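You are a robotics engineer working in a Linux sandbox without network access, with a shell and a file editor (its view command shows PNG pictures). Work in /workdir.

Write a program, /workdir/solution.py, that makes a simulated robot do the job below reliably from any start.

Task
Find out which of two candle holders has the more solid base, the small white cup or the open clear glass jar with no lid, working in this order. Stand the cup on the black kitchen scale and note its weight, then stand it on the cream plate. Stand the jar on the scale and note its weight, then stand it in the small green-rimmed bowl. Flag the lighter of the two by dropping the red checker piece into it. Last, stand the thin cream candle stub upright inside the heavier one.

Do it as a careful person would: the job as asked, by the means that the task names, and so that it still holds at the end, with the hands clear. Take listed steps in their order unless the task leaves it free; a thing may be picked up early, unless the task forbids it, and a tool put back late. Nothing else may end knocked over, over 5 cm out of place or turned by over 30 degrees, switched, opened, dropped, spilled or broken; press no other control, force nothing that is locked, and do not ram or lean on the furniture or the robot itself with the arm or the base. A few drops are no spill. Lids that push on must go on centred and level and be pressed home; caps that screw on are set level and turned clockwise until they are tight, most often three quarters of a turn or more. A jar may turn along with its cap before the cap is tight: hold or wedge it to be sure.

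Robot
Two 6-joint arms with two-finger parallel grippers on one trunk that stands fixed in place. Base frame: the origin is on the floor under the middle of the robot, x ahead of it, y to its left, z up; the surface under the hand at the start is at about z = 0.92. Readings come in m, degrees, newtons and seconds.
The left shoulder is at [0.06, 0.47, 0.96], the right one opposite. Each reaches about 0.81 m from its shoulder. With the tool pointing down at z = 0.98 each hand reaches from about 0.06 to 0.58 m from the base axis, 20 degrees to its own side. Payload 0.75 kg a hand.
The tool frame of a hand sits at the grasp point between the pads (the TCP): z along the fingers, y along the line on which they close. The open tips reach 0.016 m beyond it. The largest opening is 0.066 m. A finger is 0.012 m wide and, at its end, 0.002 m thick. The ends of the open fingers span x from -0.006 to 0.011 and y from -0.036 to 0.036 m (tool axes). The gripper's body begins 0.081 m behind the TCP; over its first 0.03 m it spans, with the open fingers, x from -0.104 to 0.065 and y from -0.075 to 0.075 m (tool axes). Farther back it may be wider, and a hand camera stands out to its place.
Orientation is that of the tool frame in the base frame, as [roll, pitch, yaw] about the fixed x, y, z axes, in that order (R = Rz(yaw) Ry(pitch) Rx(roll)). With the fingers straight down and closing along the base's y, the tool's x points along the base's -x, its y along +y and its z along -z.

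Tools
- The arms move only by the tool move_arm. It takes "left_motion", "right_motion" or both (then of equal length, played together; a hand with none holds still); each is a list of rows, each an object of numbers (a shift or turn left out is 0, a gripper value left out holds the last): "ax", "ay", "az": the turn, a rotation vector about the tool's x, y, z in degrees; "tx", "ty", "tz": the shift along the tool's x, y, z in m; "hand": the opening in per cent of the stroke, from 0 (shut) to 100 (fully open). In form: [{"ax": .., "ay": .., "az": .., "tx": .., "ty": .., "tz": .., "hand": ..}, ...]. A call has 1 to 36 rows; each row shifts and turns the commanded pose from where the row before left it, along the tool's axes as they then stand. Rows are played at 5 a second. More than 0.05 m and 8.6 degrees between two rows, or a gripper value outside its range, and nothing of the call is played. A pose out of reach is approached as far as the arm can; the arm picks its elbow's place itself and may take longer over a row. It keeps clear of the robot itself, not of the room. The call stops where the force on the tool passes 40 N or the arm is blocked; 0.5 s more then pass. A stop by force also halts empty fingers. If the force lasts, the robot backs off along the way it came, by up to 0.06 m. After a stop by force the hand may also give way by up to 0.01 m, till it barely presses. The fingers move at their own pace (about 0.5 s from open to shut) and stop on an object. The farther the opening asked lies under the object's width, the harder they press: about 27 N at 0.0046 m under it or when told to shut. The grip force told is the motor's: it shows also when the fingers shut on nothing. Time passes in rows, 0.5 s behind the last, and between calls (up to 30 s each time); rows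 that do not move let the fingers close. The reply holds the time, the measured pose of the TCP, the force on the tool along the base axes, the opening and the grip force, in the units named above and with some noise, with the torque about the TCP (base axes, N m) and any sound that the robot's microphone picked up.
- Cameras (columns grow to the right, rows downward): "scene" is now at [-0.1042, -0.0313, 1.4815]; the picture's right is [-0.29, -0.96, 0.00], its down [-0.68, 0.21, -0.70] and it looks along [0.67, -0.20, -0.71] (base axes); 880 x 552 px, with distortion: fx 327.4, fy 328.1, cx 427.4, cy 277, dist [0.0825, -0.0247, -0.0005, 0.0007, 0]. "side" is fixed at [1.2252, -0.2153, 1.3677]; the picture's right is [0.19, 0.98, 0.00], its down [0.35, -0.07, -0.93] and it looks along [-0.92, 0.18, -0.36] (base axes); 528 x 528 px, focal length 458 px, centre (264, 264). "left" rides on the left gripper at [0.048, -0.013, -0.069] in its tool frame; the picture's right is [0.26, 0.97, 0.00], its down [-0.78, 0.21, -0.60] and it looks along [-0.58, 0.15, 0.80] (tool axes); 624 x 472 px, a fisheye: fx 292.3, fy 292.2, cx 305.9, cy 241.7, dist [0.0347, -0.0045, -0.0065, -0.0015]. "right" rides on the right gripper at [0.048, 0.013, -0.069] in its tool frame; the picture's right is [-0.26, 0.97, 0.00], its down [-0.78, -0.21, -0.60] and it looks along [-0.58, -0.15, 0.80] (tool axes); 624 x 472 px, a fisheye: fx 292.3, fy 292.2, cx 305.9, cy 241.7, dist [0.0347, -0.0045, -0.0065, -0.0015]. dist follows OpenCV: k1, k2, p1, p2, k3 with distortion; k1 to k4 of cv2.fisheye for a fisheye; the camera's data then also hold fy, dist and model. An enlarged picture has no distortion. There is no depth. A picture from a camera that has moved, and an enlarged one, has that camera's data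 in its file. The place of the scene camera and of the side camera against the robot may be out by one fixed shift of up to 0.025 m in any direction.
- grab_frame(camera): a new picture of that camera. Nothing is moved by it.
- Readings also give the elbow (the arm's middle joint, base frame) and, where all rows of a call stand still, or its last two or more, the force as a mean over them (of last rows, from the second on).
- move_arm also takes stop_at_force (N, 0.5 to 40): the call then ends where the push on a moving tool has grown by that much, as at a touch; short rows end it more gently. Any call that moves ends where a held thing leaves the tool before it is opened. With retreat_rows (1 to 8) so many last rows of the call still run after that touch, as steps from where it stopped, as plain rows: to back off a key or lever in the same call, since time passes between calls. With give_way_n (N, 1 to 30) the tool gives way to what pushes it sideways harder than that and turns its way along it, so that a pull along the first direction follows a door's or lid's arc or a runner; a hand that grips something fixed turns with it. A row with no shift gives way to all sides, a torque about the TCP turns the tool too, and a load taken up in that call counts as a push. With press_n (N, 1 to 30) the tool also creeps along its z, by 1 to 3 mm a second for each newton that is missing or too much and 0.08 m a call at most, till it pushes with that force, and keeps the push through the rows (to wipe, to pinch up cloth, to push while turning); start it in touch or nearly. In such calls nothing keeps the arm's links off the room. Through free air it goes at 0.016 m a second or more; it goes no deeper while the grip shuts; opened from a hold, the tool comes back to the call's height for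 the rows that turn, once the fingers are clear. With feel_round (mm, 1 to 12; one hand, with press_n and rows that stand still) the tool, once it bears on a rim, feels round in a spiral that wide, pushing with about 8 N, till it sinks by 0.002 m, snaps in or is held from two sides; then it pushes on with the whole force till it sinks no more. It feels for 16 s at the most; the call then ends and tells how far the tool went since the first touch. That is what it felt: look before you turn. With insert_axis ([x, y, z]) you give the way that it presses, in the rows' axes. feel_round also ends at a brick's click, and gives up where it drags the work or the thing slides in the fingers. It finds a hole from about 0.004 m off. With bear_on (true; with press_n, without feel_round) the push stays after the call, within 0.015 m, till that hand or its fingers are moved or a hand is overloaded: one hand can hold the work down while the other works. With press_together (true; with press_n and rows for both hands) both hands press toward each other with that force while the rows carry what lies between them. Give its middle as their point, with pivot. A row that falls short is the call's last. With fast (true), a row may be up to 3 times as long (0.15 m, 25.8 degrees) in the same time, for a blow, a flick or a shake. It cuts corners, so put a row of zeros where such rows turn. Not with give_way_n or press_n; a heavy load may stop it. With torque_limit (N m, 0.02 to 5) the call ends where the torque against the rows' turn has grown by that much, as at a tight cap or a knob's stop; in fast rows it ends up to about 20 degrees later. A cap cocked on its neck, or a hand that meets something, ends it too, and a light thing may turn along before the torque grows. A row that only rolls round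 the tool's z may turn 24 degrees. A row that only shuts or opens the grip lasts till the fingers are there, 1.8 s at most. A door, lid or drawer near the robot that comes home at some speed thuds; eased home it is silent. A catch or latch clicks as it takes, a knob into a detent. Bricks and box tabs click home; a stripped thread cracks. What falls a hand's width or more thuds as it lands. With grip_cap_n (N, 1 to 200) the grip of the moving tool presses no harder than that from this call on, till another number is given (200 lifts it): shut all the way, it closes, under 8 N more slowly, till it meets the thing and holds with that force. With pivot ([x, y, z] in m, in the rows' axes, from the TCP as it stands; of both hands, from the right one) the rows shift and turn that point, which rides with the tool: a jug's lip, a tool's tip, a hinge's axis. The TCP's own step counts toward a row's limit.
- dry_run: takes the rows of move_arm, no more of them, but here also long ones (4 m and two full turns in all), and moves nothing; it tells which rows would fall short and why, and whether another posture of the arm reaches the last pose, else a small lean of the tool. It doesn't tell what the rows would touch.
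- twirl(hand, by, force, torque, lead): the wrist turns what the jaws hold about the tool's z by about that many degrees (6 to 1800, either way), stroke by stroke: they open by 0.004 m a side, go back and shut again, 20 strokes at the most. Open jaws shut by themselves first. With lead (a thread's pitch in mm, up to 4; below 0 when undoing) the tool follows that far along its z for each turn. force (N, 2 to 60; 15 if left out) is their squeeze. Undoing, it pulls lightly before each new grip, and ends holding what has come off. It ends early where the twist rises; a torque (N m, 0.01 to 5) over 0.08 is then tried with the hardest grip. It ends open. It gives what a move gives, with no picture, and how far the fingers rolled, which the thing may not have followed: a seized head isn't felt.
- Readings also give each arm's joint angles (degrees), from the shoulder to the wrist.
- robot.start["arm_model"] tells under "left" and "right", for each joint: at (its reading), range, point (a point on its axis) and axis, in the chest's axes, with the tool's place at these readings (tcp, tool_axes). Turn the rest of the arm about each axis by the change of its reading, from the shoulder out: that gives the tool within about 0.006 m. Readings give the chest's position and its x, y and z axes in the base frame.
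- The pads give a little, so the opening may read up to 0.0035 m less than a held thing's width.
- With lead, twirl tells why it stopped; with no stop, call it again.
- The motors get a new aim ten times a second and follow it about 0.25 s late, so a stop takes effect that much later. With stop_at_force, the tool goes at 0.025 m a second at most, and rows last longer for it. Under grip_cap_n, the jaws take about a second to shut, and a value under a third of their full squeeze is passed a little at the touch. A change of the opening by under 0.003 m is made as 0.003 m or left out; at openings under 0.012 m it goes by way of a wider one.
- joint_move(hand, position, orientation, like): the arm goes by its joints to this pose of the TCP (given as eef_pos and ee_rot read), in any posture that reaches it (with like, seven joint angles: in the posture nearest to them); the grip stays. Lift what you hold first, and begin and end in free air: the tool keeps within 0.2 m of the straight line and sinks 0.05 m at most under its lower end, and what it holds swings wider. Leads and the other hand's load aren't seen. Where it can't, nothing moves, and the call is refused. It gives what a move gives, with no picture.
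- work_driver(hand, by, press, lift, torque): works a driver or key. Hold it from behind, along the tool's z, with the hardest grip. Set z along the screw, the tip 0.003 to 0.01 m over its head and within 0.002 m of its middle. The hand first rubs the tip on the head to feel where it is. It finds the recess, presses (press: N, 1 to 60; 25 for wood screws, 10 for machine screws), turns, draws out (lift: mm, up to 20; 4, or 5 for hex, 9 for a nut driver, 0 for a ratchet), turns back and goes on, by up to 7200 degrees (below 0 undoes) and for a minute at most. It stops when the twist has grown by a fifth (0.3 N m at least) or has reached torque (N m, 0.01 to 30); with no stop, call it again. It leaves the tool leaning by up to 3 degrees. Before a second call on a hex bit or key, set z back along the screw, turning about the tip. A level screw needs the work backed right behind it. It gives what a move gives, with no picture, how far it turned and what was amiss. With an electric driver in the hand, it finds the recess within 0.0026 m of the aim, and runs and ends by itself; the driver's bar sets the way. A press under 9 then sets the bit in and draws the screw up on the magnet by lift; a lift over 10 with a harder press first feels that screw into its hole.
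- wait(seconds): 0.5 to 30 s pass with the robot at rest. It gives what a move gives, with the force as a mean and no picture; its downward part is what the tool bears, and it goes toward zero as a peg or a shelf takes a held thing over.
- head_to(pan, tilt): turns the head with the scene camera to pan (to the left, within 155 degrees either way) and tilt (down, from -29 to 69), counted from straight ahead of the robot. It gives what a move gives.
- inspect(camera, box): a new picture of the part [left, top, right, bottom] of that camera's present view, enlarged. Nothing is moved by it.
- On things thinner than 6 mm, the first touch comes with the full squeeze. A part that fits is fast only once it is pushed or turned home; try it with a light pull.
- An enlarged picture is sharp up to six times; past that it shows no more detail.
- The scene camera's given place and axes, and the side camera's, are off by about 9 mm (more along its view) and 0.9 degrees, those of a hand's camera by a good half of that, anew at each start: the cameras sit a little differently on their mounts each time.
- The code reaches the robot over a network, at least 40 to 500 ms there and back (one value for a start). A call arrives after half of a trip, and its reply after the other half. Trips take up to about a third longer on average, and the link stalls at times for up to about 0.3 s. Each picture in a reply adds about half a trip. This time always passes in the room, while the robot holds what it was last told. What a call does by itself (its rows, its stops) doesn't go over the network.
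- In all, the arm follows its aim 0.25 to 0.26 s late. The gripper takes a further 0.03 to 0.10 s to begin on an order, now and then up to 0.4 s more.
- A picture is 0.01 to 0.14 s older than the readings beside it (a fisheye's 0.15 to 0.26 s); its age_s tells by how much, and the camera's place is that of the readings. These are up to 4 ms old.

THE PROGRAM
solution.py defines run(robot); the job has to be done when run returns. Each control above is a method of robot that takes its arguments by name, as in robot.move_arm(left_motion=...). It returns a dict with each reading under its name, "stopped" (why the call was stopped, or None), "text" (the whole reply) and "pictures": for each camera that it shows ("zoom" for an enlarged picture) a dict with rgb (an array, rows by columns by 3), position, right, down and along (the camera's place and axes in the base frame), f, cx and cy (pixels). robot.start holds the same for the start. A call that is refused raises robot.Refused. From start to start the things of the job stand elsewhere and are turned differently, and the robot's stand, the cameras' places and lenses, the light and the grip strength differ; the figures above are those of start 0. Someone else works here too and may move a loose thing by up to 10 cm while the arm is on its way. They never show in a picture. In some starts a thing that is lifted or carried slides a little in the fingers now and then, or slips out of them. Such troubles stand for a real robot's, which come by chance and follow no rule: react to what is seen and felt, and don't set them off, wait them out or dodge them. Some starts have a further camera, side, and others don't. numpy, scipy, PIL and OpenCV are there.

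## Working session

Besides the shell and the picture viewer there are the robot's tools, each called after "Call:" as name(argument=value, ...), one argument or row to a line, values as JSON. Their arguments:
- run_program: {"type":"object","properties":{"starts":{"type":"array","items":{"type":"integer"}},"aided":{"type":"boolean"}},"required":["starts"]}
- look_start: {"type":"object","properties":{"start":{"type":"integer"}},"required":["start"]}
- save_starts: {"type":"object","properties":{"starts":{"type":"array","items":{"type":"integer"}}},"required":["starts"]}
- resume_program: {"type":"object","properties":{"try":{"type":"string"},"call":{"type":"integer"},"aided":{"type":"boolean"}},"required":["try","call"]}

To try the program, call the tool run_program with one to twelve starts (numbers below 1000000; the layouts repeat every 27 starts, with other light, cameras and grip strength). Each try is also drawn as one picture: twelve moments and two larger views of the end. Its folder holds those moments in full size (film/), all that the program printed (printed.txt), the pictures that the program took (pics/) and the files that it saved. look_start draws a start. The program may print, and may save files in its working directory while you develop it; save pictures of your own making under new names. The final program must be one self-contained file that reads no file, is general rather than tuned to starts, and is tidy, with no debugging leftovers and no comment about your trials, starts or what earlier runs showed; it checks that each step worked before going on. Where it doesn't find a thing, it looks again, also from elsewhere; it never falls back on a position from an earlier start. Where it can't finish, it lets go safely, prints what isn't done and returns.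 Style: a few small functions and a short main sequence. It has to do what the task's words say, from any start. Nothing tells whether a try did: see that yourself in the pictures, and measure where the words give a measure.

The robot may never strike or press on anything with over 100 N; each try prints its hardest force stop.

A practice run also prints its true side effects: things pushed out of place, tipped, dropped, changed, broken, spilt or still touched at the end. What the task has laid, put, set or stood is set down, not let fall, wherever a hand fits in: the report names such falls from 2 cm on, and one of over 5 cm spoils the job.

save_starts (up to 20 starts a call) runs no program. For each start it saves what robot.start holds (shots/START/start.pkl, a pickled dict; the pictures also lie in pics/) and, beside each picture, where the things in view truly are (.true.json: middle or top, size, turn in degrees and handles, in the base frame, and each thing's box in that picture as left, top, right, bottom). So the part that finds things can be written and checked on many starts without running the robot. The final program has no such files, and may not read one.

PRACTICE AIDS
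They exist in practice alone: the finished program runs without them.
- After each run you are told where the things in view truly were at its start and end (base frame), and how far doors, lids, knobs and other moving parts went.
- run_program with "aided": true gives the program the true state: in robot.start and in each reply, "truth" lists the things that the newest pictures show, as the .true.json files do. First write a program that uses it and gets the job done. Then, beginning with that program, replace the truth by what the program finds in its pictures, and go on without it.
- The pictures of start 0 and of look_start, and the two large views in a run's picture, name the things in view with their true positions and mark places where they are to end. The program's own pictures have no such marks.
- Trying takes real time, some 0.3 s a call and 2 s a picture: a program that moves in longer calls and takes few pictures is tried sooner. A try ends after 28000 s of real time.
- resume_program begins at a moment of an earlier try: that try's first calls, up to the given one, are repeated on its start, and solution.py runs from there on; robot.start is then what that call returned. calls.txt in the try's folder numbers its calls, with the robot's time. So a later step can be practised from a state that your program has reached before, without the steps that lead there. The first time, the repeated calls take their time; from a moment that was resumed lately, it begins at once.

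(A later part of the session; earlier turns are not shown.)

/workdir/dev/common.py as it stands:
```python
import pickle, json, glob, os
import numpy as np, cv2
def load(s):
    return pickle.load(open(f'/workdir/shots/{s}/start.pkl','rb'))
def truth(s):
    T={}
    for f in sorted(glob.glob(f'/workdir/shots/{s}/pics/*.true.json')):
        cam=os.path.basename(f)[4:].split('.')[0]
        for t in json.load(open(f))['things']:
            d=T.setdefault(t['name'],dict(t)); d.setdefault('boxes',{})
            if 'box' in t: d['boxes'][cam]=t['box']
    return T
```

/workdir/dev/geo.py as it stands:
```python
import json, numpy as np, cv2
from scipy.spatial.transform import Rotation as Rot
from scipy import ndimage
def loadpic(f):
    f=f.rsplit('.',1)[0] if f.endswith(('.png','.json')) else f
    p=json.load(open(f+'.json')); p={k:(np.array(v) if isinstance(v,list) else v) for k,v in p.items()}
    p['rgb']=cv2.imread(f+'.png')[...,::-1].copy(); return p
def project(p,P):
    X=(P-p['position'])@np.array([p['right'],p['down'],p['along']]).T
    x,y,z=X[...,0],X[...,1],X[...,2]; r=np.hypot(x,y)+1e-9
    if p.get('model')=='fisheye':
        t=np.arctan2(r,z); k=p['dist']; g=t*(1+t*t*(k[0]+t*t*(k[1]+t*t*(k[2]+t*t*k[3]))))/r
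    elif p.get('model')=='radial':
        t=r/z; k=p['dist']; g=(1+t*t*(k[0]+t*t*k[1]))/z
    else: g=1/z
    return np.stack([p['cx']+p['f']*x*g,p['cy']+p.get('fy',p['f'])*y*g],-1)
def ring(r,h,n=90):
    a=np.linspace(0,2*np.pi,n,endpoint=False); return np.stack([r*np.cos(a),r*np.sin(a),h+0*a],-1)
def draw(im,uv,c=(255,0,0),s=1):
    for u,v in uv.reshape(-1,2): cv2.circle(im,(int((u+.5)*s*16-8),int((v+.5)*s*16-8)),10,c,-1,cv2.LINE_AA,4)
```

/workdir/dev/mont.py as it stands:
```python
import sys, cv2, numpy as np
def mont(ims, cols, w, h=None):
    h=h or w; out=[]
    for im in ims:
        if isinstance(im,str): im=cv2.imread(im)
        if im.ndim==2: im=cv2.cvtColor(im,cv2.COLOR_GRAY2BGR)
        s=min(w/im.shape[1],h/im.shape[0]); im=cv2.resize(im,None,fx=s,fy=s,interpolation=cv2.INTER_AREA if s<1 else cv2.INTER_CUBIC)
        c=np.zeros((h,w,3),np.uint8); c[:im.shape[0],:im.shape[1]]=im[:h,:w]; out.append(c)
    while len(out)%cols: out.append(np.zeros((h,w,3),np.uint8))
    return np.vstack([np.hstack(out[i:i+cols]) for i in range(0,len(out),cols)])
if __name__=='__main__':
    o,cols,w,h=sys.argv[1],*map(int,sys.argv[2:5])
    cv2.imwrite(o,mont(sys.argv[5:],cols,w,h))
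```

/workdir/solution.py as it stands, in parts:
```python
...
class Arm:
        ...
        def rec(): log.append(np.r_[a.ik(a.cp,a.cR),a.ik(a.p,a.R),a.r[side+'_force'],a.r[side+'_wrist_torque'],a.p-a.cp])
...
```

View /workdir/view/a.png

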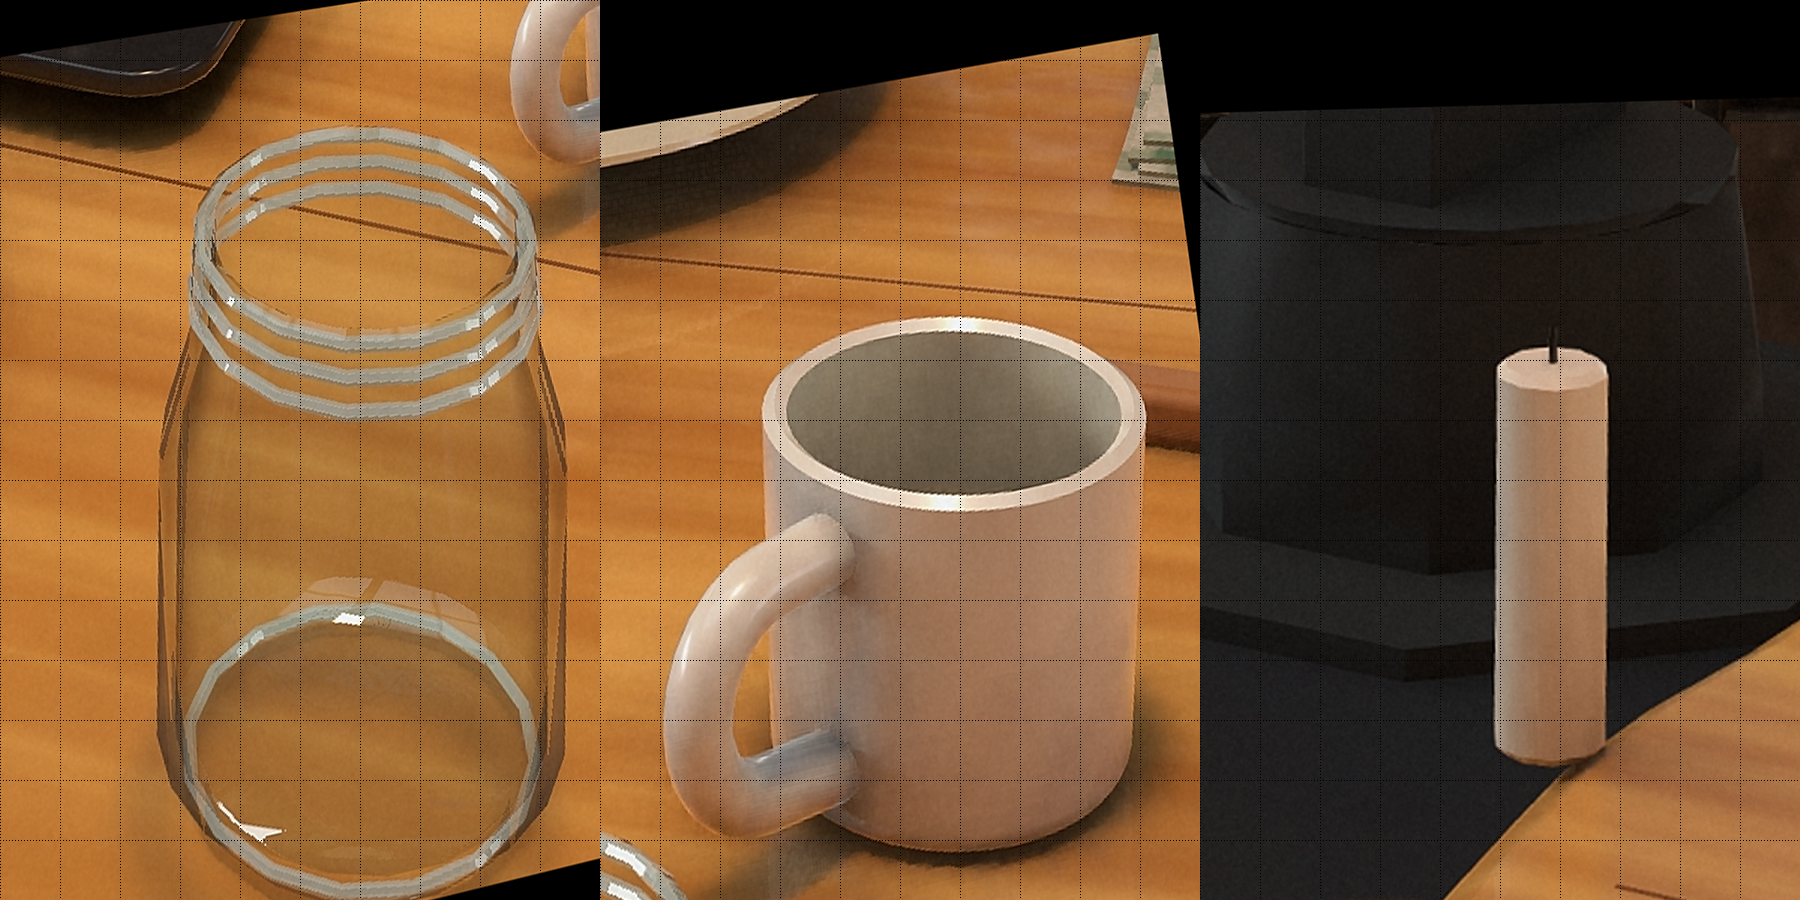

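```bash
cd /workdir
cat > dev/rec.py <<'E'

# ---- development recorder (never part of the final program) ----
import pickle as _pk
class Recorder:
    def __init__(s, robot):
        s._r = robot; s.start = robot.start; s.Refused = robot.Refused; s.n = 0; s.log = []; s.tag = ''
        s.truth = {t['name']: t for t in robot.start.get('truth', [])}
        s.last = {k: v for k, v in robot.start.items() if k not in ('pictures', 'text', 'truth')}
    def __getattr__(s, name):
        f = getattr(s._r, name)
        def call(**k):
            s.n += 1
            r = f(**k)
            fresh = {t['name']: t for t in r.get('truth', [])}
            s.truth = {**s.truth, **fresh}
            s.last = {**s.last, **{a: v for a, v in r.items() if a not in ('pictures', 'text', 'truth')}}
            extra = {a: v for a, v in r.items() if not a.startswith(('left', 'right', 'chest', 'head', 'time', 'text', 'pictures', 'truth', 'taken')) and v and 'times' not in a}
            if extra: print('   [call', s.n, name, extra, ']')
            s.log.append(dict(n=s.n, name=name, args=k, tag=s.tag, read=s.last, truth=s.truth, fresh=list(fresh), pics=list(r.get('pictures', {}))))
            return r
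        return call
    def save(s): _pk.dump(s.log, open('log.pkl', 'wb'))
_run = run
def run(robot):
    global REC
    REC = Recorder(robot)
    try: _run(REC)
    finally: REC.save()
E
cat > dev/arm.py <<'E'
import numpy as np, cv2
from scipy.spatial.transform import Rotation
UP = np.array([0.0, 0.0, 1.0])
SAG = np.radians([0, -1.4, -0.4, 0, -0.15, 0])
PLAY = np.radians([0.12, 0.95, 0.35, 0.12, 0.18, 0.12])
def pointing(yaw, tilt):
    return Rotation.from_euler('ZY', [yaw, np.pi - tilt])
class Arm:
    def __init__(self, robot, side):
        self.robot, self.side = robot, side
        model = robot.start['arm_model'][side]
        chain = np.array([model['point'][1], model['point'][3], model['point'][5], model['tcp']])
        self.shoulder = chain[0] + robot.start['chest position']
        self.links = np.linalg.norm(np.diff(chain, axis=0), axis=1)
        self.drag = np.zeros(6)
        self.read(robot.start)
    def read(self, reply):
        self.reply = reply
        self.pos = np.array(reply[self.side + '_eef_pos'])
        self.rot = Rotation.from_euler('xyz', reply[self.side + '_ee_rot'], degrees=True)
        self.width = reply[self.side + '_grip_width']
        self.force = np.array(reply[self.side + '_force'])
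        return reply
    def pose(self, q):
        upper, fore = Rotation.from_euler('ZY', [q[:2], [q[0], q[1] + q[2]]])
        tool = fore * Rotation.from_euler('ZYZ', q[3:])
        return self.shoulder + sum(r.apply(UP) * l for r, l in zip((upper, fore, tool), self.links)), tool
    def joints(self, pos, rot):
        a, b, c = self.links
        wrist = pos - c * rot.apply(UP) - self.shoulder
        elbow = np.arccos(np.clip((wrist @ wrist - a * a - b * b) / (2 * a * b), -1, 1))
        lean = np.arctan2(np.hypot(*wrist[:2]), wrist[2]) - np.arctan2(b * np.sin(elbow), a + b * np.cos(elbow))
        yaw = np.arctan2(wrist[1], wrist[0])
        return np.r_[yaw, lean, elbow, (Rotation.from_euler('ZY', [yaw, lean + elbow]).inv() * rot).as_euler('ZYZ')]
    def give(self, q):
        lever = np.ones(6)
        lever[1] = (self.links[0] * np.sin(q[1]) + self.links[1] * np.sin(q[1] + q[2])) / 0.45
        return lever * SAG, lever * PLAY
    def aim(self, q, drag):
        sag, play = self.give(q)
        return q + sag + play * drag
    def play(self, rows, **options):
        return self.read(self.robot.move_arm(**{self.side + '_motion': rows}, **options))
    def move(self, pos, rot=None, speed=0.12, hand=None, **options):
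        rot = self.rot if rot is None else rot
        shift, turn = pos - self.pos, (self.rot.inv() * rot).as_rotvec()
        count = int(min(33, 1 + max(np.linalg.norm(shift) / (speed / 5), np.linalg.norm(turn) / 0.08)))
        q, drag, rows = self.joints(self.pos, self.rot), self.drag, []
        last_pos, last_rot = self.pose(self.aim(q, drag))
        for share in np.arange(1, count + 1) / count:
            q, before = self.joints(self.pos + share * shift, self.rot * Rotation.from_rotvec(share * turn)), q
            drag = np.clip(drag + (q - before) / np.radians(0.08), -1, 1)
            next_pos, next_rot = self.pose(self.aim(q, drag))
            step = np.r_[last_rot.inv().apply(next_pos - last_pos), (last_rot.inv() * next_rot).as_rotvec(degrees=True)]
            parts = 1 + int(np.linalg.norm(step[:3]) > 0.048)
            rows += [dict(zip(('tx', 'ty', 'tz', 'ax', 'ay', 'az'), (step / parts).tolist()))] * parts
            last_pos, last_rot = next_pos, next_rot
        if hand is not None: rows[0] = dict(rows[0], hand=hand)
        reply = self.play(rows + [{'tx': 0}], **options)
        reached = self.joints(self.pos, self.rot)
        sag, play = self.give(reached)
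        self.raw = (self.aim(q, drag) - reached - sag) / play
        self.drag = np.clip(self.raw, -1, 1)
        print('  mv', self.side[0], reply['time'], 'd', np.round(shift * 1000), 'err', np.round((self.pos - pos) * 1000, 1), np.round(np.degrees((self.rot * rot.inv()).magnitude()), 1), 'F', self.force, 'w', self.width, reply[self.side + '_finger_force'])
        return reply
    def settle(self, pos, rot=None, tolerance=0.0015, **k):
        rot = self.rot if rot is None else rot
        for _ in range(4):
            self.move(pos, rot, **k)
            if np.linalg.norm(self.pos - pos) < tolerance: break
    def grip(self, percent, **k):
        r = self.play([{'hand': percent}, {'tx': 0}], **k)
        print('  grip', percent, self.width, r[self.side + '_finger_force'], self.force)
    def bearing(self, p):
        d = p - self.shoulder
        return np.arctan2(d[1], d[0])
E
cat > dev/aided.py <<'E'
NAMES = dict(cup='espresso cup', jar='mason jar', plate='side plate', bowl='pudding basin', checker='checker', candle='candle stub')
H = dict(cup=0.058, jar=0.089, checker=0.009, candle=0.063)
WALL = dict(cup=0.029, jar=0.0265, checker=0, candle=0)
DEPTH = dict(cup=0.007, jar=0.004, checker=-0.008, candle=0.004)
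def run(robot):
    arms = {s: Arm(robot, s) for s in ('left', 'right')}
    def base(n):
        if n == 'scale': return np.array(robot.truth['kitchen scale pan']['top'])
        t = robot.truth[NAMES[n]]; p = np.array(t['centre']); p[2] = t['foot_top_z'][0]
        if n == 'cup':
            y = np.radians(t['yaw']); p -= 0.0195 * np.array([np.cos(y), np.sin(y), 0])
        if n == 'plate': p[2] = 0.928
        if n == 'bowl': p[2] = 0.930
        return p
    def snap(a, tag, side=False):
        robot.tag = tag; robot.grab_frame(camera=a.side)
        if side:
            p = robot.start['pictures']['side']; d = a.pos - [0,0,0.02] - p['position']
            u, v = p['cx'] + p['f'] * (d @ p['right']) / (d @ p['along']), p['cy'] + p['f'] * (d @ p['down']) / (d @ p['along'])
            h = 0.11 * p['f'] / (d @ p['along']); u, v = np.clip([u, v], h, 527 - h)
            robot.inspect(camera='side', box=[int(u - h), int(v - h), int(u + h), int(v + h)])
    def tell(a, n):
        t = robot.truth[NAMES[n]]; print('   TRUE', n, np.round(base(n), 3), 'tilt', t['tilt'], 'yaw', t['yaw'], 'rel tcp', np.round((base(n) - a.pos) * 1000))
    def home(a):
        a.move(a.pos * [1, 1, 0] + UP * 1.12 - a.rot.apply(UP) * [0.08, 0.08, 0])
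        a.move(a.shoulder + [0.25, 0, 0.2], pointing(0, 0.15), speed=0.2)
    def tilt_for(a, pts, least):
        for t in np.radians(np.arange(least, 70, 2.0)):
            if all(a.joints(p, pointing(a.bearing(p), t))[2] > np.radians(36) for p in pts): break
        return t
    def carry(a, n, dest, dz=0.0):
        print('CARRY', n, dest, a.side)
        b = base(n); g = b + UP * (H[n] - DEPTH[n]); goal = base(dest) + UP * dz
        tilt = tilt_for(a, [g + UP * 0.02, goal + UP * (H[n] + 0.02)], 20 if WALL[n] else 6)
        yaw = a.bearing(b); R = pointing(yaw, tilt); s = 1
        if n == 'cup':
            y = np.radians(robot.truth[NAMES[n]]['yaw']); s = -1 if np.sin(y - yaw) > 0.3 else 1
        g = g + R.apply([0, s * WALL[n], 0]) - R.apply(UP) * [0.004, 0.004, 0]
        if n == 'checker': g = b + UP * 0.002 - R.apply(UP) * 0.016
        print('  tilt', np.degrees(tilt), 'side', s)
        pre = g + UP * 0.045 - R.apply(UP) * 0.03
        a.move(pre + UP * 0.06 - R.apply(UP) * 0.05, R, speed=0.2, hand=100); snap(a, 'far ' + n)
        a.settle(pre, R); snap(a, 'pre ' + n); tell(a, n)
        g = g + base(n) - b
        opening = 45 if WALL[n] else 80
        a.settle(g + UP * 0.028 - R.apply(UP) * 0.005, R, hand=opening, speed=0.06); snap(a, 'near ' + n)
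        a.settle(g, R, speed=0.04); snap(a, 'at ' + n); tell(a, n)
        a.grip(0); snap(a, 'gripped ' + n, True); tell(a, n)
        rel = a.rot.inv().apply(base(n) - a.pos)
        a.move(g + UP * 0.06 - R.apply(UP) * [0.04, 0.04, 0], R, speed=0.06); snap(a, 'held ' + n, True); tell(a, n)
        R = pointing(a.bearing(goal), tilt); p = goal - R.apply(rel)
        z = max(a.pos[2], p[2] + (0.08 if n == 'candle' else 0.055))
        a.move(np.r_[a.pos[:2], z]); a.move(np.r_[p[:2], z] - R.apply(UP) * [0.04, 0.04, 0], R); snap(a, f'held {n} over {dest}'); tell(a, n)
        goal = base(dest) + UP * dz
        p = goal + a.pos - base(n)
        a.settle(p + UP * (0.06 if n == 'candle' else 0.015), R, speed=0.05); snap(a, f'held {n} over {dest}'); tell(a, n)
        p = goal + a.pos - base(n)
        if n == 'checker': a.move(p, R, speed=0.03)
        else:
            a.move(p + UP * 0.009, R, speed=0.03)
            for i in range(6):
                z = a.pos[2]; a.move(np.r_[p[:2], z - 0.003], R); tell(a, n)
                if z - a.pos[2] < 0.001 and i > 0: break
        snap(a, f'set {n} on {dest}', True)
        a.grip(dict(cup=40, jar=40, checker=55, candle=55)[n]); snap(a, f'released {n} on {dest}'); tell(a, n)
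        a.move(a.pos + UP * 0.03 - R.apply(UP) * 0.005, R, speed=0.04)
        a.move(a.pos + UP * 0.02 - R.apply(UP) * 0.03, R, hand=100); snap(a, f'after {n} on {dest}'); tell(a, n)
        home(a); overview()
        if dest == 'scale':
            p = robot.grab_frame(camera='scene')['pictures']['scene']; d = goal - [0.104, 0, 0] - p['position']
            u, v = p['cx'] + p['f'] * (d @ p['right']) / (d @ p['along']), p['cy'] + p['f'] * (d @ p['down']) / (d @ p['along'])
            robot.tag = 'display ' + n; robot.inspect(camera='scene', box=[int(u - 72), int(v - 45), int(u + 72), int(v + 45)])
    def overview():
        robot.tag = 'overview'; robot.inspect(camera='scene', box=[200, 130, 680, 430])
    for a in arms.values():
        a.move(a.shoulder + [0.25, 0, 0.2], pointing(0, 0.15), speed=0.2)
        for o in (100, 60, 25, 0):
            a.grip(o); snap(a, 'fingers')
    robot.head_to(pan=0, tilt=45); overview()
    L, R_ = arms['left'], arms['right']
    carry(L if base('cup')[1] > 0 else R_, 'cup', 'scale')
    carry(L, 'cup', 'plate')
    carry(R_, 'jar', 'scale')
    carry(R_, 'jar', 'bowl')
    carry(R_, 'checker', 'jar', 0.085)
    carry(L, 'candle', 'cup', 0.009)
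E
cat dev/arm.py dev/aided.py dev/rec.py > solution.py
```

```text
(no output)
```

Call:
run_program(
  starts=[3],
  aided=true,
)

```text
start 3: the program ran to its end; ended at 238 s after 264 calls; force stops 0; side effects: none; picture: runs/013_start3/film.png
truly, at the start (base frame, m): espresso cup middle [0.58, -0.063, 0.949], turned -120.0 degrees; kitchen scale pan top [0.388, -0.02, 0.938], turned -90.0 degrees; side plate middle [0.43, 0.2, 0.932], turned -82.0 degrees; mason jar middle [0.564, -0.247, 0.964], turned 78.0 degrees; pudding basin middle [0.38, -0.198, 0.943], turned 26.0 degrees; checker middle [0.293, -0.315, 0.924], turned -150.0 degrees; candle stub middle [0.245, 0.163, 0.952], turned 67.0 degrees; egg scale middle [0.42, 0.4, 0.962], turned 0.0 degrees; egg scale pan middle [0.468, 0.4, 0.967], slid to 0.0001 (shut 0.0, open 0.006); kitchen scale tare button middle [0.284, -0.075, 0.939], slid to -0.0 (shut 0.0, open 0.002); kitchen scale middle [0.37, -0.02, 0.929], turned -90.0 degrees
truly, at the end (base frame, m): espresso cup middle [0.436, 0.179, 0.954], turned -78.0 degrees; kitchen scale pan top [0.388, -0.02, 0.938], turned -90.0 degrees; side plate middle [0.43, 0.2, 0.932], turned -81.0 degrees; mason jar middle [0.383, -0.198, 0.971], turned 64.0 degrees; pudding basin middle [0.38, -0.198, 0.943], turned 26.0 degrees; checker middle [0.383, -0.198, 0.935], turned -143.0 degrees; candle stub middle [0.433, 0.2, 0.963], turned 90.0 degrees; egg scale middle [0.42, 0.4, 0.962], turned 0.0 degrees; egg scale pan middle [0.468, 0.4, 0.967], slid to 0.0001 (shut 0.0, open 0.006)
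truly, parts that move: egg scale pan slides from 0 (shut) to 6 (open) mm: 0.1 at the start, 0.1 to 0.1 on the way, 0.1 at the end; kitchen scale tare button slides from 0 (shut) to 2 (open) mm: -0 at the start, -0 to -0 on the way, -0 at the end
-135.]
  mv l 210.3 d [  2.  -2. -43.] err [ 0.6 -0.  -1.1] 0.4 F [0.2 0.8 2.9] w 0.053 0.0
  mv l 212.0 d [ -0.  -0. -32.] err [ 0.2  0.2 -1.6] 0.3 F [ 1.3 -0.7  6.3] w 0.053 0.1
  mv l 212.9 d [-0. -0.  2.] err [-0.3  0.  -1.7] 0.2 F [ 1.5 -2.9 -5.6] w 0.053 0.0
  mv l 213.9 d [ 0. -0.  2.] err [-1.2  0.3 -0.5] 0.2 F [ 2.4 -1.9 -5.3] w 0.053 0.1
   TRUE candle [0.245 0.163 0.92 ] tilt 0 yaw 67.0 rel tcp [  1.  -1. -58.]
  grip 0 0.0177 32.9 [-1.2  1.1 -1.4]
   TRUE candle [0.24  0.16  0.921] tilt 4 yaw 67.0 rel tcp [ -4.  -3. -58.]
  mv l 217.3 d [-1.  4. 60.] err [ 0.3  1.1 -2.2] 0.3 F [-1.1 -1.1 -8.5] w 0.0177 32.5
   TRUE candle [0.24  0.166 0.979] tilt 4 yaw 68.0 rel tcp [ -3.  -2. -58.]
  mv l 218.7 d [ 0.  0. 35.] err [ 0.  -0.6  0.5] 0.1 F [-0.3  0.8 -8.8] w 0.0177 32.8
  mv l 221.0 d [188.  37.  -1.] err [-1.  -0.4  1.4] 0.5 F [-15.3  10.3 -10.7] w 0.0177 32.8
   TRUE candle [0.426 0.204 1.014] tilt 5 yaw 91.0 rel tcp [ -4.  -0. -59.]
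  mv l 222.5 d [  6.  -6. -20.] err [1.6 1.7 1. ] 0.4 F [ 2.3 -1.2  6.5] w 0.0177 33.4
  mv l 223.4 d [-2. -2. -1.] err [-0.   0.2 -0.8] 0.3 F [13.7 -9.4  5.4] w 0.0177 33.0
   TRUE candle [0.432 0.198 0.993] tilt 4 yaw 91.0 rel tcp [ -4.  -1. -60.]
  mv l 226.1 d [ -0.   0. -50.] err [ 0.6 -0.5  0.1] 0.3 F [ 3.2 -1.4  6.2] w 0.0175 32.7
  mv l 227.1 d [-1.  0. -3.] err [ 0.9 -0.9 -1. ] 0.3 F [ 3.  -2.2  6. ] w 0.0175 33.3
   TRUE candle [0.432 0.197 0.94 ] tilt 4 yaw 90.0 rel tcp [ -4.  -1. -59.]
  mv l 228.0 d [-1.  1. -3.] err [ 0.6 -0.6 -0.6] 0.2 F [ 2.9 -2.6  6.6] w 0.0175 33.0
   TRUE candle [0.432 0.197 0.936] tilt 4 yaw 90.0 rel tcp [ -4.  -1. -59.]
  mv l 229.0 d [-1.  1. -3.] err [ 0.2  0.4 -1.8] 0.3 F [14.  -9.8  3.8] w 0.0175 33.2
   TRUE candle [0.432 0.198 0.931] tilt 4 yaw 90.0 rel tcp [ -4.  -1. -59.]
  mv l 230.0 d [-0. -0. -3.] err [-0.2  0.7  2.6] 0.3 F [14.1 -8.8  6.4] w 0.0175 33.7
   TRUE candle [0.431 0.198 0.931] tilt 4 yaw 90.0 rel tcp [ -4.  -2. -59.]
  grip 55 0.0365 0.1 [10.4 -6.2  1.3]
   TRUE candle [0.433 0.2   0.931] tilt 0 yaw 90.0 rel tcp [ -2.   2. -58.]
  mv l 233.2 d [-0.  0. 35.] err [-0.5  0.6 -2. ] 0.2 F [ -0.6   0.6 -10.5] w 0.0365 0.1
  mv l 234.5 d [-3.  2. 50.] err [ 0.9 -0.5 -2. ] 0.5 F [-6.5  5.4 -9.2] w 0.0655 0.0
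   TRUE candle [0.433 0.2   0.931] tilt 0 yaw 90.0 rel tcp [   1.   -1. -138.]
  mv l 236.0 d [-7.  4. 51.] err [ 0.3 -0.2  1.4] 0.1 F [-16.6  12.6 -13.6] w 0.0655 0.1
  mv l 238.3 d [-116.  265.   39.] err [ 0.4 -3.2  2.6] 0.3 F [10.4 -1.8  7.4] w 0.0655 0.2
```

```bash
cd /workdir; grep -v '  mv' runs/013_start3/printed.txt | cut -c1-100 | head -64; cat > dev/show.py <<'E'
import sys,pickle,glob,re,cv2; sys.path.insert(0,'/workdir/dev')
from mont import mont
run,pat,kind,cols,w,h=sys.argv[1:4]+list(map(int,sys.argv[4:7]))
ims=[]
for r in sorted(glob.glob(f'/workdir/runs/{run}')):
  for e in pickle.load(open(r+'/log.pkl','rb')):
    if e['pics'] and re.search(pat,e['tag']) and re.search(kind,e['args']['camera']+' '+e['pics'][0]):
        im=cv2.imread(f"{r}/pics/{e['n']:03d}_{e['pics'][0]}.png")
        if im is None: print('missing',e['n']); continue
        cv2.putText(im,f"{e['n']} {e['tag']}",(5,25),0,0.8,(255,255,0),2); ims.append(im)
cv2.imwrite('/workdir/view/a.png',mont(ims,cols,w,h)); print(len(ims))
E
python3 dev/show.py 013_start3 'held|set' side 4 380 380
```

```text
  grip 100 0.066 0.0 [ 9.1 -0.6  9.8]
  grip 60 0.04 0.1 [6.5 1.4 3.6]
  grip 25 0.017 0.0 [ 8.7  1.2 10.4]
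  grip 0 0.0 25.8 [ 2.6  1.2 -0.4]
  grip 100 0.066 0.0 [8.8 0.9 8.9]
  grip 60 0.04 0.0 [8.3 0.7 6.3]
  grip 25 0.017 0.0 [8.8 1.  9.6]
  grip 0 0.0 25.9 [ 5.  -0.5  1.3]
CARRY cup scale right
  tilt 42.0 side 1
   TRUE cup [ 0.59  -0.046  0.92 ] tilt 0 yaw -120.0 rel tcp [  37.   -9. -119.]
   TRUE cup [ 0.587 -0.052  0.909] tilt 13 yaw -120.0 rel tcp [ 17. -27. -60.]
  grip 0 0.007 33.5 [ 0.5  1.7 -0.1]
   TRUE cup [ 0.588 -0.053  0.907] tilt 15 yaw -122.0 rel tcp [ 19. -29. -64.]
   TRUE cup [ 0.569 -0.07   0.955] tilt 19 yaw -119.0 rel tcp [ 21. -28. -69.]
   TRUE cup [ 0.371 -0.042  0.986] tilt 19 yaw -104.0 rel tcp [ 25. -23. -68.]
   TRUE cup [ 0.389 -0.021  0.95 ] tilt 19 yaw -105.0 rel tcp [ 26. -24. -68.]
   TRUE cup [ 0.389 -0.019  0.945] tilt 19 yaw -105.0 rel tcp [ 27. -23. -69.]
   TRUE cup [ 0.389 -0.019  0.942] tilt 20 yaw -105.0 rel tcp [ 27. -23. -68.]
   TRUE cup [ 0.388 -0.018  0.938] tilt 19 yaw -105.0 rel tcp [ 27. -24. -68.]
   TRUE cup [ 0.389 -0.019  0.934] tilt 20 yaw -105.0 rel tcp [ 27. -23. -69.]
   TRUE cup [ 0.389 -0.019  0.93 ] tilt 19 yaw -105.0 rel tcp [ 27. -24. -68.]
   TRUE cup [ 0.389 -0.019  0.927] tilt 19 yaw -105.0 rel tcp [ 27. -23. -69.]
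  grip 40 0.0262 0.1 [-1.1 -3.2  2.5]
   TRUE cup [ 0.39  -0.013  0.933] tilt 6 yaw -103.0 rel tcp [ 29. -17. -63.]
   TRUE cup [ 0.391 -0.01   0.938] tilt 0 yaw -103.0 rel tcp [  44.    4. -132.]
CARRY cup plate left
  tilt 20.0 side 1
   TRUE cup [ 0.391 -0.01   0.938] tilt 0 yaw -103.0 rel tcp [ -19.  -26. -124.]
   TRUE cup [ 0.391 -0.01   0.938] tilt 0 yaw -103.0 rel tcp [-23. -18. -52.]
  grip 0 0.0055 33.2 [-8.1 10.1  0.1]
   TRUE cup [ 0.388 -0.017  0.938] tilt 1 yaw -97.0 rel tcp [-27. -25. -53.]
   TRUE cup [ 0.381 -0.006  0.989] tilt 4 yaw -97.0 rel tcp [-25. -24. -57.]
   TRUE cup [0.421 0.214 0.986] tilt 4 yaw -79.0 rel tcp [-16. -26. -59.]
   TRUE cup [0.429 0.199 0.942] tilt 5 yaw -79.0 rel tcp [-17. -27. -60.]
   TRUE cup [0.43  0.199 0.933] tilt 4 yaw -79.0 rel tcp [-17. -28. -60.]
   TRUE cup [0.429 0.198 0.929] tilt 4 yaw -79.0 rel tcp [-17. -27. -60.]
   TRUE cup [0.429 0.198 0.924] tilt 4 yaw -79.0 rel tcp [-17. -28. -60.]
   TRUE cup [0.43  0.199 0.924] tilt 3 yaw -79.0 rel tcp [-17. -28. -58.]
   TRUE cup [0.43  0.198 0.924] tilt 3 yaw -79.0 rel tcp [-18. -28. -57.]
  grip 40 0.0262 0.1 [-1.   0.2  5.2]
   TRUE cup [0.432 0.198 0.925] tilt 0 yaw -78.0 rel tcp [-16. -29. -52.]
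   TRUE cup [0.432 0.198 0.925] tilt 0 yaw -78.0 rel tcp [  -6.  -35. -133.]
CARRY jar scale right
  tilt 20.0 side 1
   TRUE jar [ 0.564 -0.247  0.92 ] tilt 0 yaw 78.0 rel tcp [  21.  -20. -158.]
   TRUE jar [ 0.564 -0.247  0.92 ] tilt 0 yaw 78.0 rel tcp [ 12. -24. -85.]
  grip 0 0.0045 32.9 [6.3 3.4 2.1]
   TRUE jar [ 0.562 -0.252  0.919] tilt 2 yaw 68.0 rel tcp [ 10. -28. -87.]
   TRUE jar [ 0.549 -0.255  0.975] tilt 3 yaw 68.0 rel tcp [ 10. -27. -88.]
   TRUE jar [ 0.377 -0.032  0.995] tilt 3 yaw 98.0 rel tcp [ 21. -22. -85.]
   TRUE jar [ 0.388 -0.021  0.952] tilt 3 yaw 98.0 rel tcp [ 20. -23. -85.]
   TRUE jar [ 0.388 -0.021  0.945] tilt 3 yaw 98.0 rel tcp [ 21. -24. -85.]
   TRUE jar [ 0.389 -0.019  0.94 ] tilt 4 yaw 98.0 rel tcp [ 21. -23. -86.]
   TRUE jar [ 0.388 -0.021  0.937] tilt 3 yaw 98.0 rel tcp [ 21. -23. -85.]
   TRUE jar [ 0.387 -0.02   0.937] tilt 3 yaw 97.0 rel tcp [ 20. -24. -84.]
  grip 40 0.0265 0.0 [4.1 7.4 5. ]
   TRUE jar [ 0.388 -0.017  0.938] tilt 0 yaw 96.0 rel tcp [ 21. -20. -83.]
   TRUE jar [ 0.388 -0.017  0.938] tilt 0 yaw 96.0 rel tcp [  28.  -10. -170.]
CARRY jar bowl right
  tilt 20.0 side 1
   TRUE jar [ 0.388 -0.017  0.938] tilt 0 yaw 96.0 rel tcp [  28.   -6. -160.]
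   TRUE jar [ 0.388 -0.017  0.938] tilt 0 yaw 96.0 rel tcp [ 21. -14. -86.]
  grip 0 0.0043 32.9 [ 7.3 12.   1.7]
missing 42
missing 59
missing 88
missing 103
missing 129
missing 143
missing 189
missing 211
missing 219
missing 243
2[ WARN:0@0.016] global loadsave.cpp:275 findDecoder imread_('/workdir/runs/013_start3/pics/042_zoom.png'): can't open/read file: check file path/integrity
[ WARN:0@0.016] global loadsave.cpp:275 findDecoder imread_('/workdir/runs/013_start3/pics/059_zoom.png'): can't open/read file: check file path/integrity
[ WARN:0@0.016] global loadsave.cpp:275 findDecoder imread_('/workdir/runs/013_start3/pics/088_zoom.png'): can't open/read file: check file path/integrity
[ WARN:0@0.016] global loadsave.cpp:275 findDecoder imread_('/workdir/runs/013_start3/pics/103_zoom.png'): can't open/read file: check file path/integrity
[ WARN:0@0.016] global loadsave.cpp:275 findDecoder imread_('/workdir/runs/013_start3/pics/129_zoom.png'): can't open/read file: check file path/integrity
[ WARN:0@0.016] global loadsave.cpp:275 findDecoder imread_('/workdir/runs/013_start3/pics/143_zoom.png'): can't open/read file: check file path/integrity
[ WARN:0@0.032] global loadsave.cpp:275 findDecoder imread_('/workdir/runs/013_start3/pics/189_zoom.png'): can't open/read file: check file path/integrity
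[ WARN:0@0.032] global loadsave.cpp:275 findDecoder imread_('/workdir/runs/013_start3/pics/211_zoom.png'): can't open/read file: check file path/integrity
[ WARN:0@0.032] global loadsave.cpp:275 findDecoder imread_('/workdir/runs/013_start3/pics/219_zoom.png'): can't open/read file: check file path/integrity
[ WARN:0@0.032] global loadsave.cpp:275 findDecoder imread_('/workdir/runs/013_start3/pics/243_zoom.png'): can't open/read file: check file path/integrity
```

View /workdir/view/a.png

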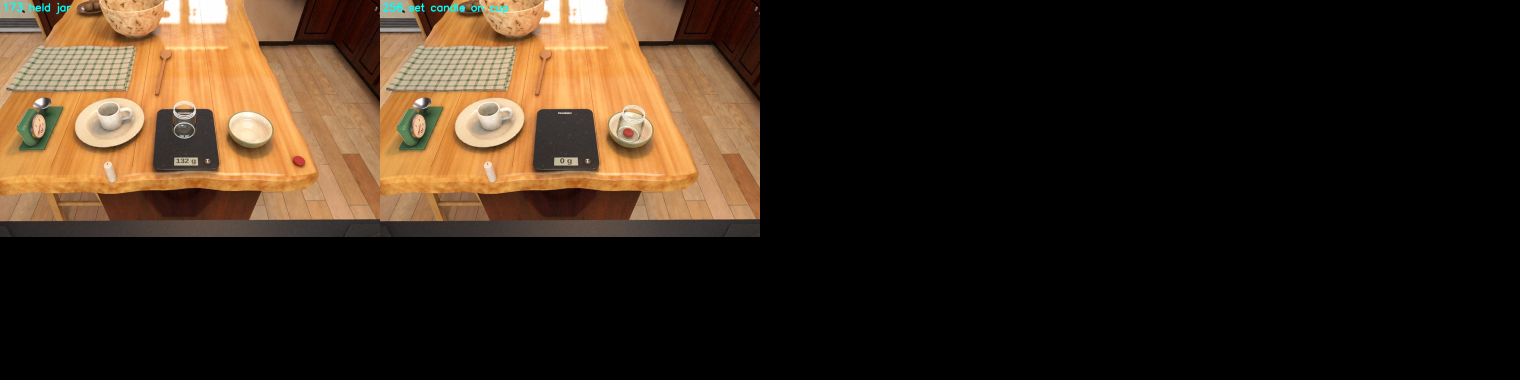

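```bash
cd /workdir; cat >> dev/geo.py <<'E'
import glob, pickle, re, os
def entries(runs, pat='', kind=''):
    for r in sorted(sum([glob.glob(f'/workdir/runs/{x}') for x in runs.split(',')],[])):
        if not os.path.exists(r+'/log.pkl'): continue
        files=sorted((f for f in glob.glob(r+'/pics/*.png') if not os.path.basename(f).startswith('000')),key=lambda f:int(os.path.basename(f).split('_')[0]))
        es=[e for e in pickle.load(open(r+'/log.pkl','rb')) if e['pics']]
        if len(es)!=len(files): print('count mismatch',r,len(es),len(files))
        for e,f in zip(es,files):
            if re.search(pat,e['tag']) and re.search(kind,e['args']['camera']+' '+e['pics'][0]):
                yield dict(e,file=f,run=os.path.basename(r),cam=e['args']['camera'])
E
cat > dev/show.py <<'E'
import sys; sys.path.insert(0,'/workdir/dev')
from mont import mont
from geo import *
run,pat,kind,cols,w,h=sys.argv[1:4]+list(map(int,sys.argv[4:7]))
ims=[]
for e in entries(run,pat,kind):
    if len(sys.argv)>7 and not int(sys.argv[7])<=e['n']<=int(sys.argv[8]): continue
    im=cv2.imread(e['file'])
    if e['cam'] in ('left','right'): im=im[::-1,::-1].copy()
    cv2.putText(im,f"{e['n']} {e['tag']}",(5,25),0,0.8,(255,255,0),2); ims.append(im)
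cv2.imwrite('/workdir/view/a.png',mont(ims,cols,w,h)); print(len(ims))
E
python3 dev/show.py 013_start3 'gripped|set' side 4 360 360; head -50 runs/013_start3/calls.txt | tail -3;  ls runs/013_start3/pics/*.png | head -22 | xargs -n1 basename | tr '\n' ' '
```

```text
12
48 41.3 s move_arm
49 42.3 s move_arm
50 42.3 s grab_frame
000_left.png 000_right.png 000_scene.png 000_side.png 003_left.png 005_left.png 007_left.png 010_left.png 013_right.png 015_right.png 018_right.png 020_right.png 022_zoom.png 025_right.png 030_right.png 035_right.png 041_right.png 043_right.png 044_zoom.png 046_right.png 047_zoom.png 051_right.png 
```

View /workdir/view/a.png

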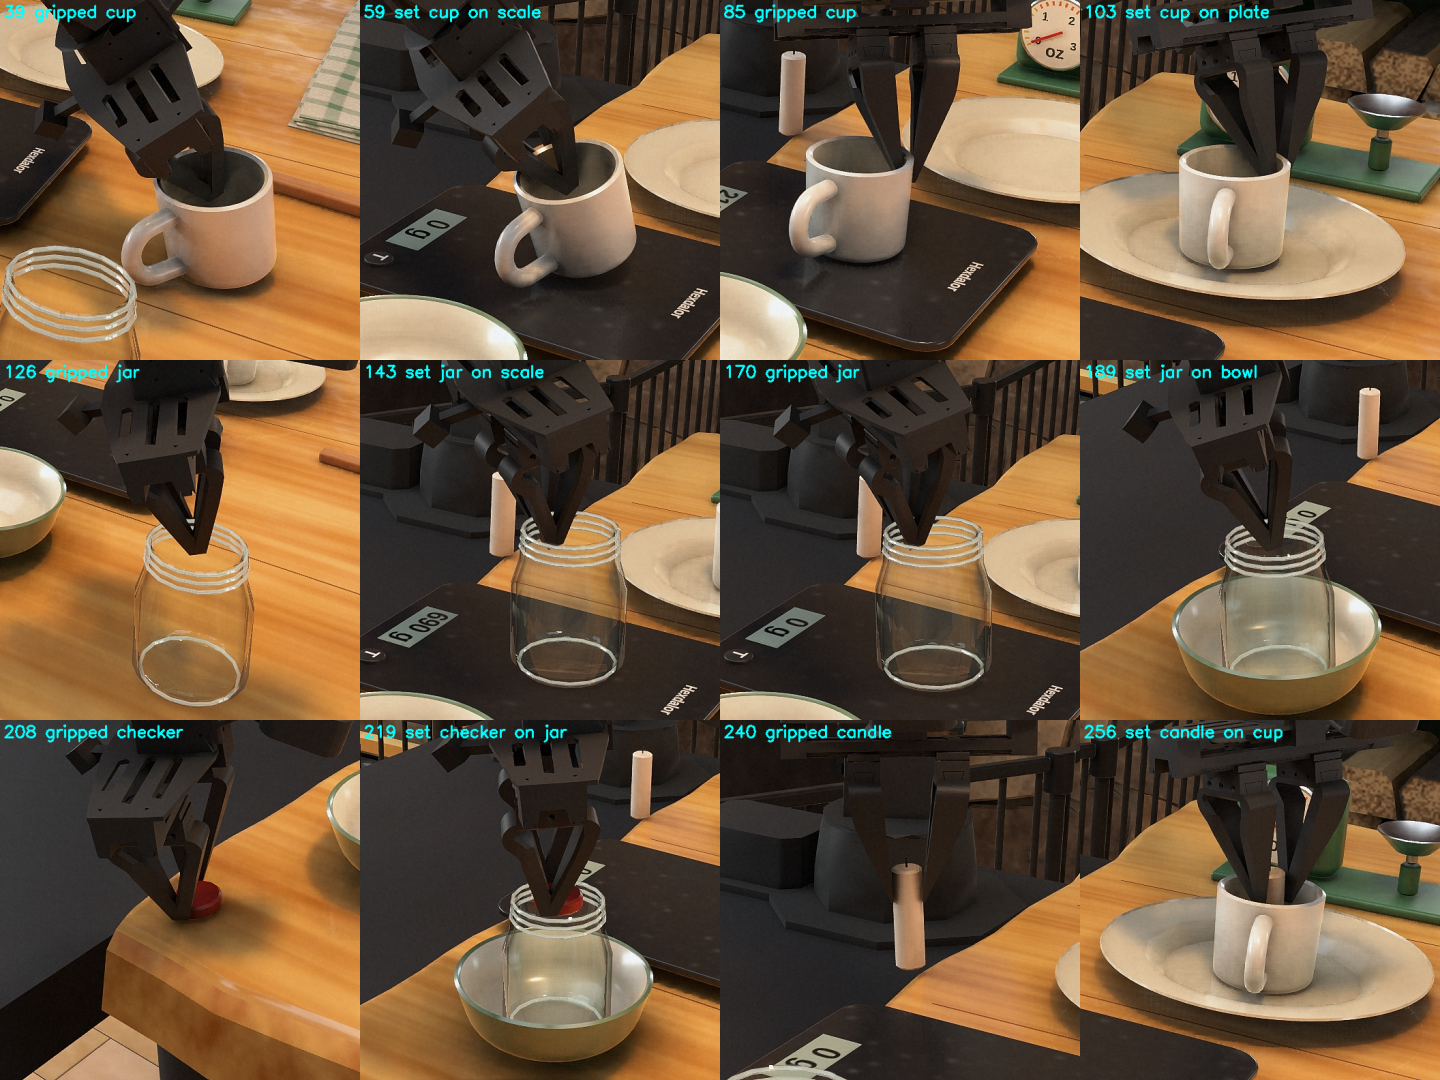

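```bash
cd /workdir
python3 - <<'E'
import sys; sys.path.insert(0,'dev')
from geo import *; from mont import mont
ims=[]
for e in entries('013_start3','fingers','left'):
    p=loadpic(e['file']); r=e['read']; s=e['cam']; R=Rot.from_euler('xyz',r[s+'_ee_rot'],degrees=True); t=np.array(r[s+'_eef_pos'])
    print(R.inv().apply(p['position']-t), r[s+'_grip_width'])
    im=(255*(p['rgb'][...,::-1]/255.)**0.6).astype(np.uint8).copy()
    w=r[s+'_grip_width']/2
    P=np.array([[x,y*w,z] for x in (-0.006,0,0.006) for y in (-1,1) for z in (0,0.016)])
    for u,v in project(p,t+R.apply(P)): cv2.circle(im,(int(u),int(v)),2,(0,0,255),-1)
    ims.append(im[100:])
cv2.imwrite('view/a.png',mont(ims,2,780,465))
E
```

```text
[ 0.04881375 -0.01273708 -0.06882386] 0.066
[ 0.0489268  -0.01227635 -0.06880487] 0.04
[ 0.04891411 -0.01237565 -0.06880722] 0.017
[ 0.04889967 -0.01247547 -0.06890635] 0.0
```

View /workdir/view/a.png

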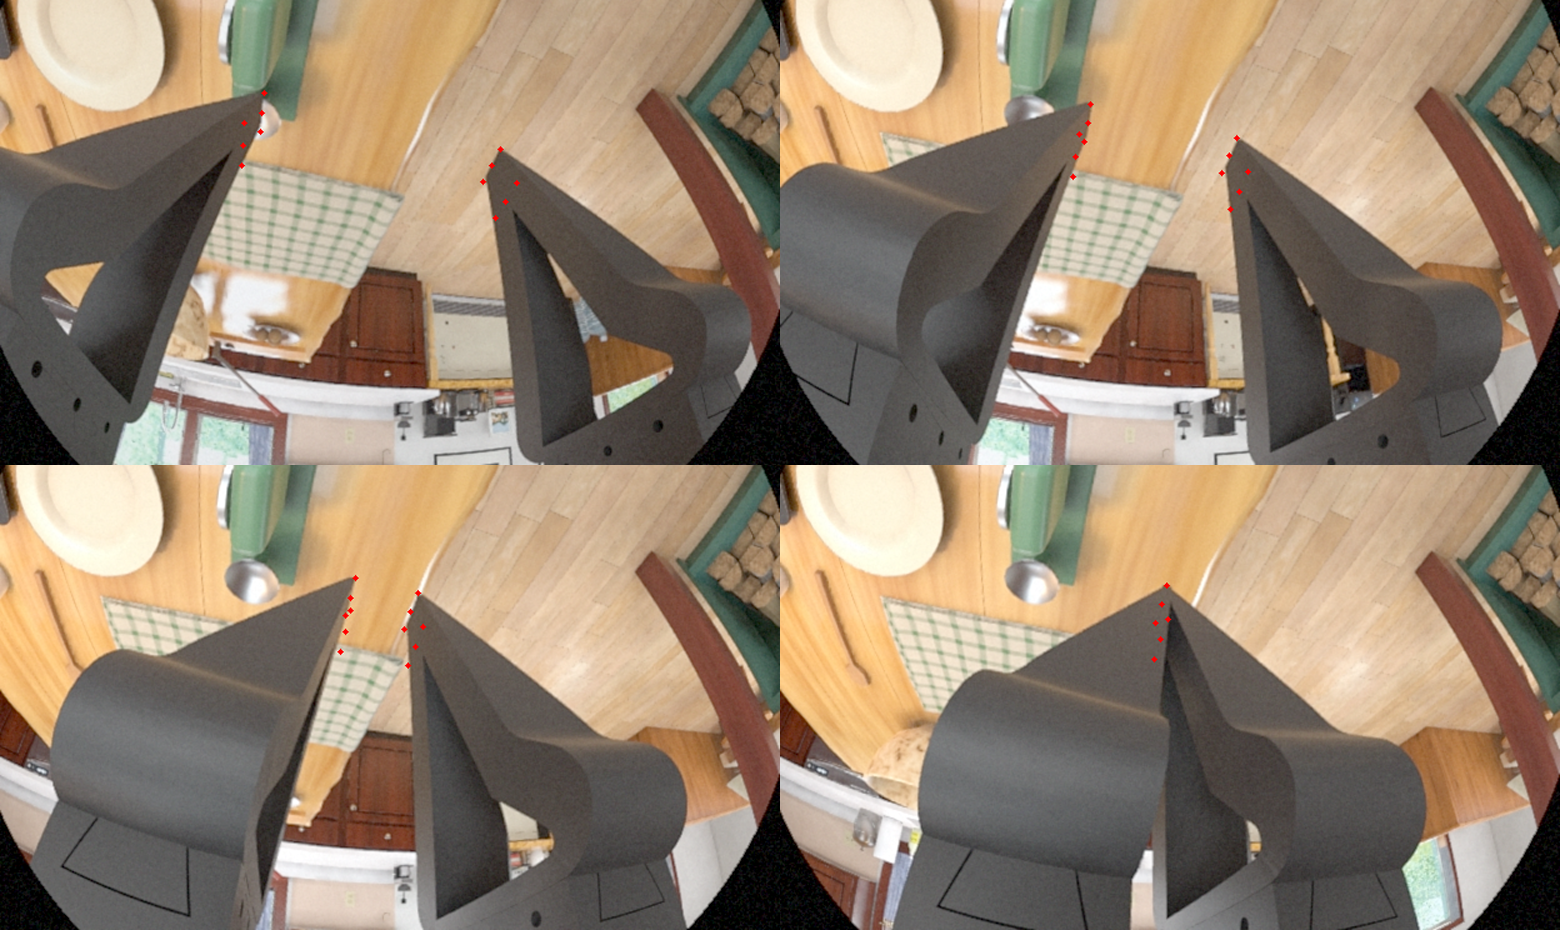

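```bash
cd /workdir; python3 - <<'E'
import sys; sys.path.insert(0,'dev')
from geo import *; from mont import mont
from common import load
ims=[]
def face(p,r,s):
    R=Rot.from_euler('xyz',r[s+'_ee_rot'],degrees=True); t=np.array(r[s+'_eef_pos'])
    print(s,np.round(R.inv().apply(p['position']-t),4),np.round(R.inv().apply(p['along']),3))
    X,Z=np.meshgrid(np.arange(-0.03,0.04,1/5000),np.arange(0.03,-0.07,-1/5000))
    P=np.stack([X,0*X+(0.033 if s=='left' else -0.033),Z],-1)
    uv=project(p,t+P@R.as_matrix().T).astype(np.float32)
    im=cv2.remap((255*(p['rgb'][...,::-1]/255.)**0.5).astype(np.uint8),uv,None,cv2.INTER_CUBIC)
    im[::50,::3]=(0,0,255); im[::3,::50]=(0,0,255); return im
e=next(entries('013_start3','fingers','left')); ims.append(face(loadpic(e['file']),e['read'],'left'))
for k in (0,1,2,7):
    d=load(k); ims.append(face(d['pictures']['left'],d,'left'))
cv2.imwrite('view/a.png',np.hstack(ims))
E
```

```text
left [ 0.0488 -0.0127 -0.0688] [-0.577  0.152  0.803]
left [ 0.048  -0.0132 -0.0692] [-0.577  0.153  0.802]
left [ 0.0469 -0.0122 -0.0692] [-0.578  0.152  0.802]
left [ 0.0484 -0.0121 -0.0689] [-0.577  0.154  0.802]
left [ 0.0468 -0.0124 -0.0688] [-0.576  0.151  0.803]
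```

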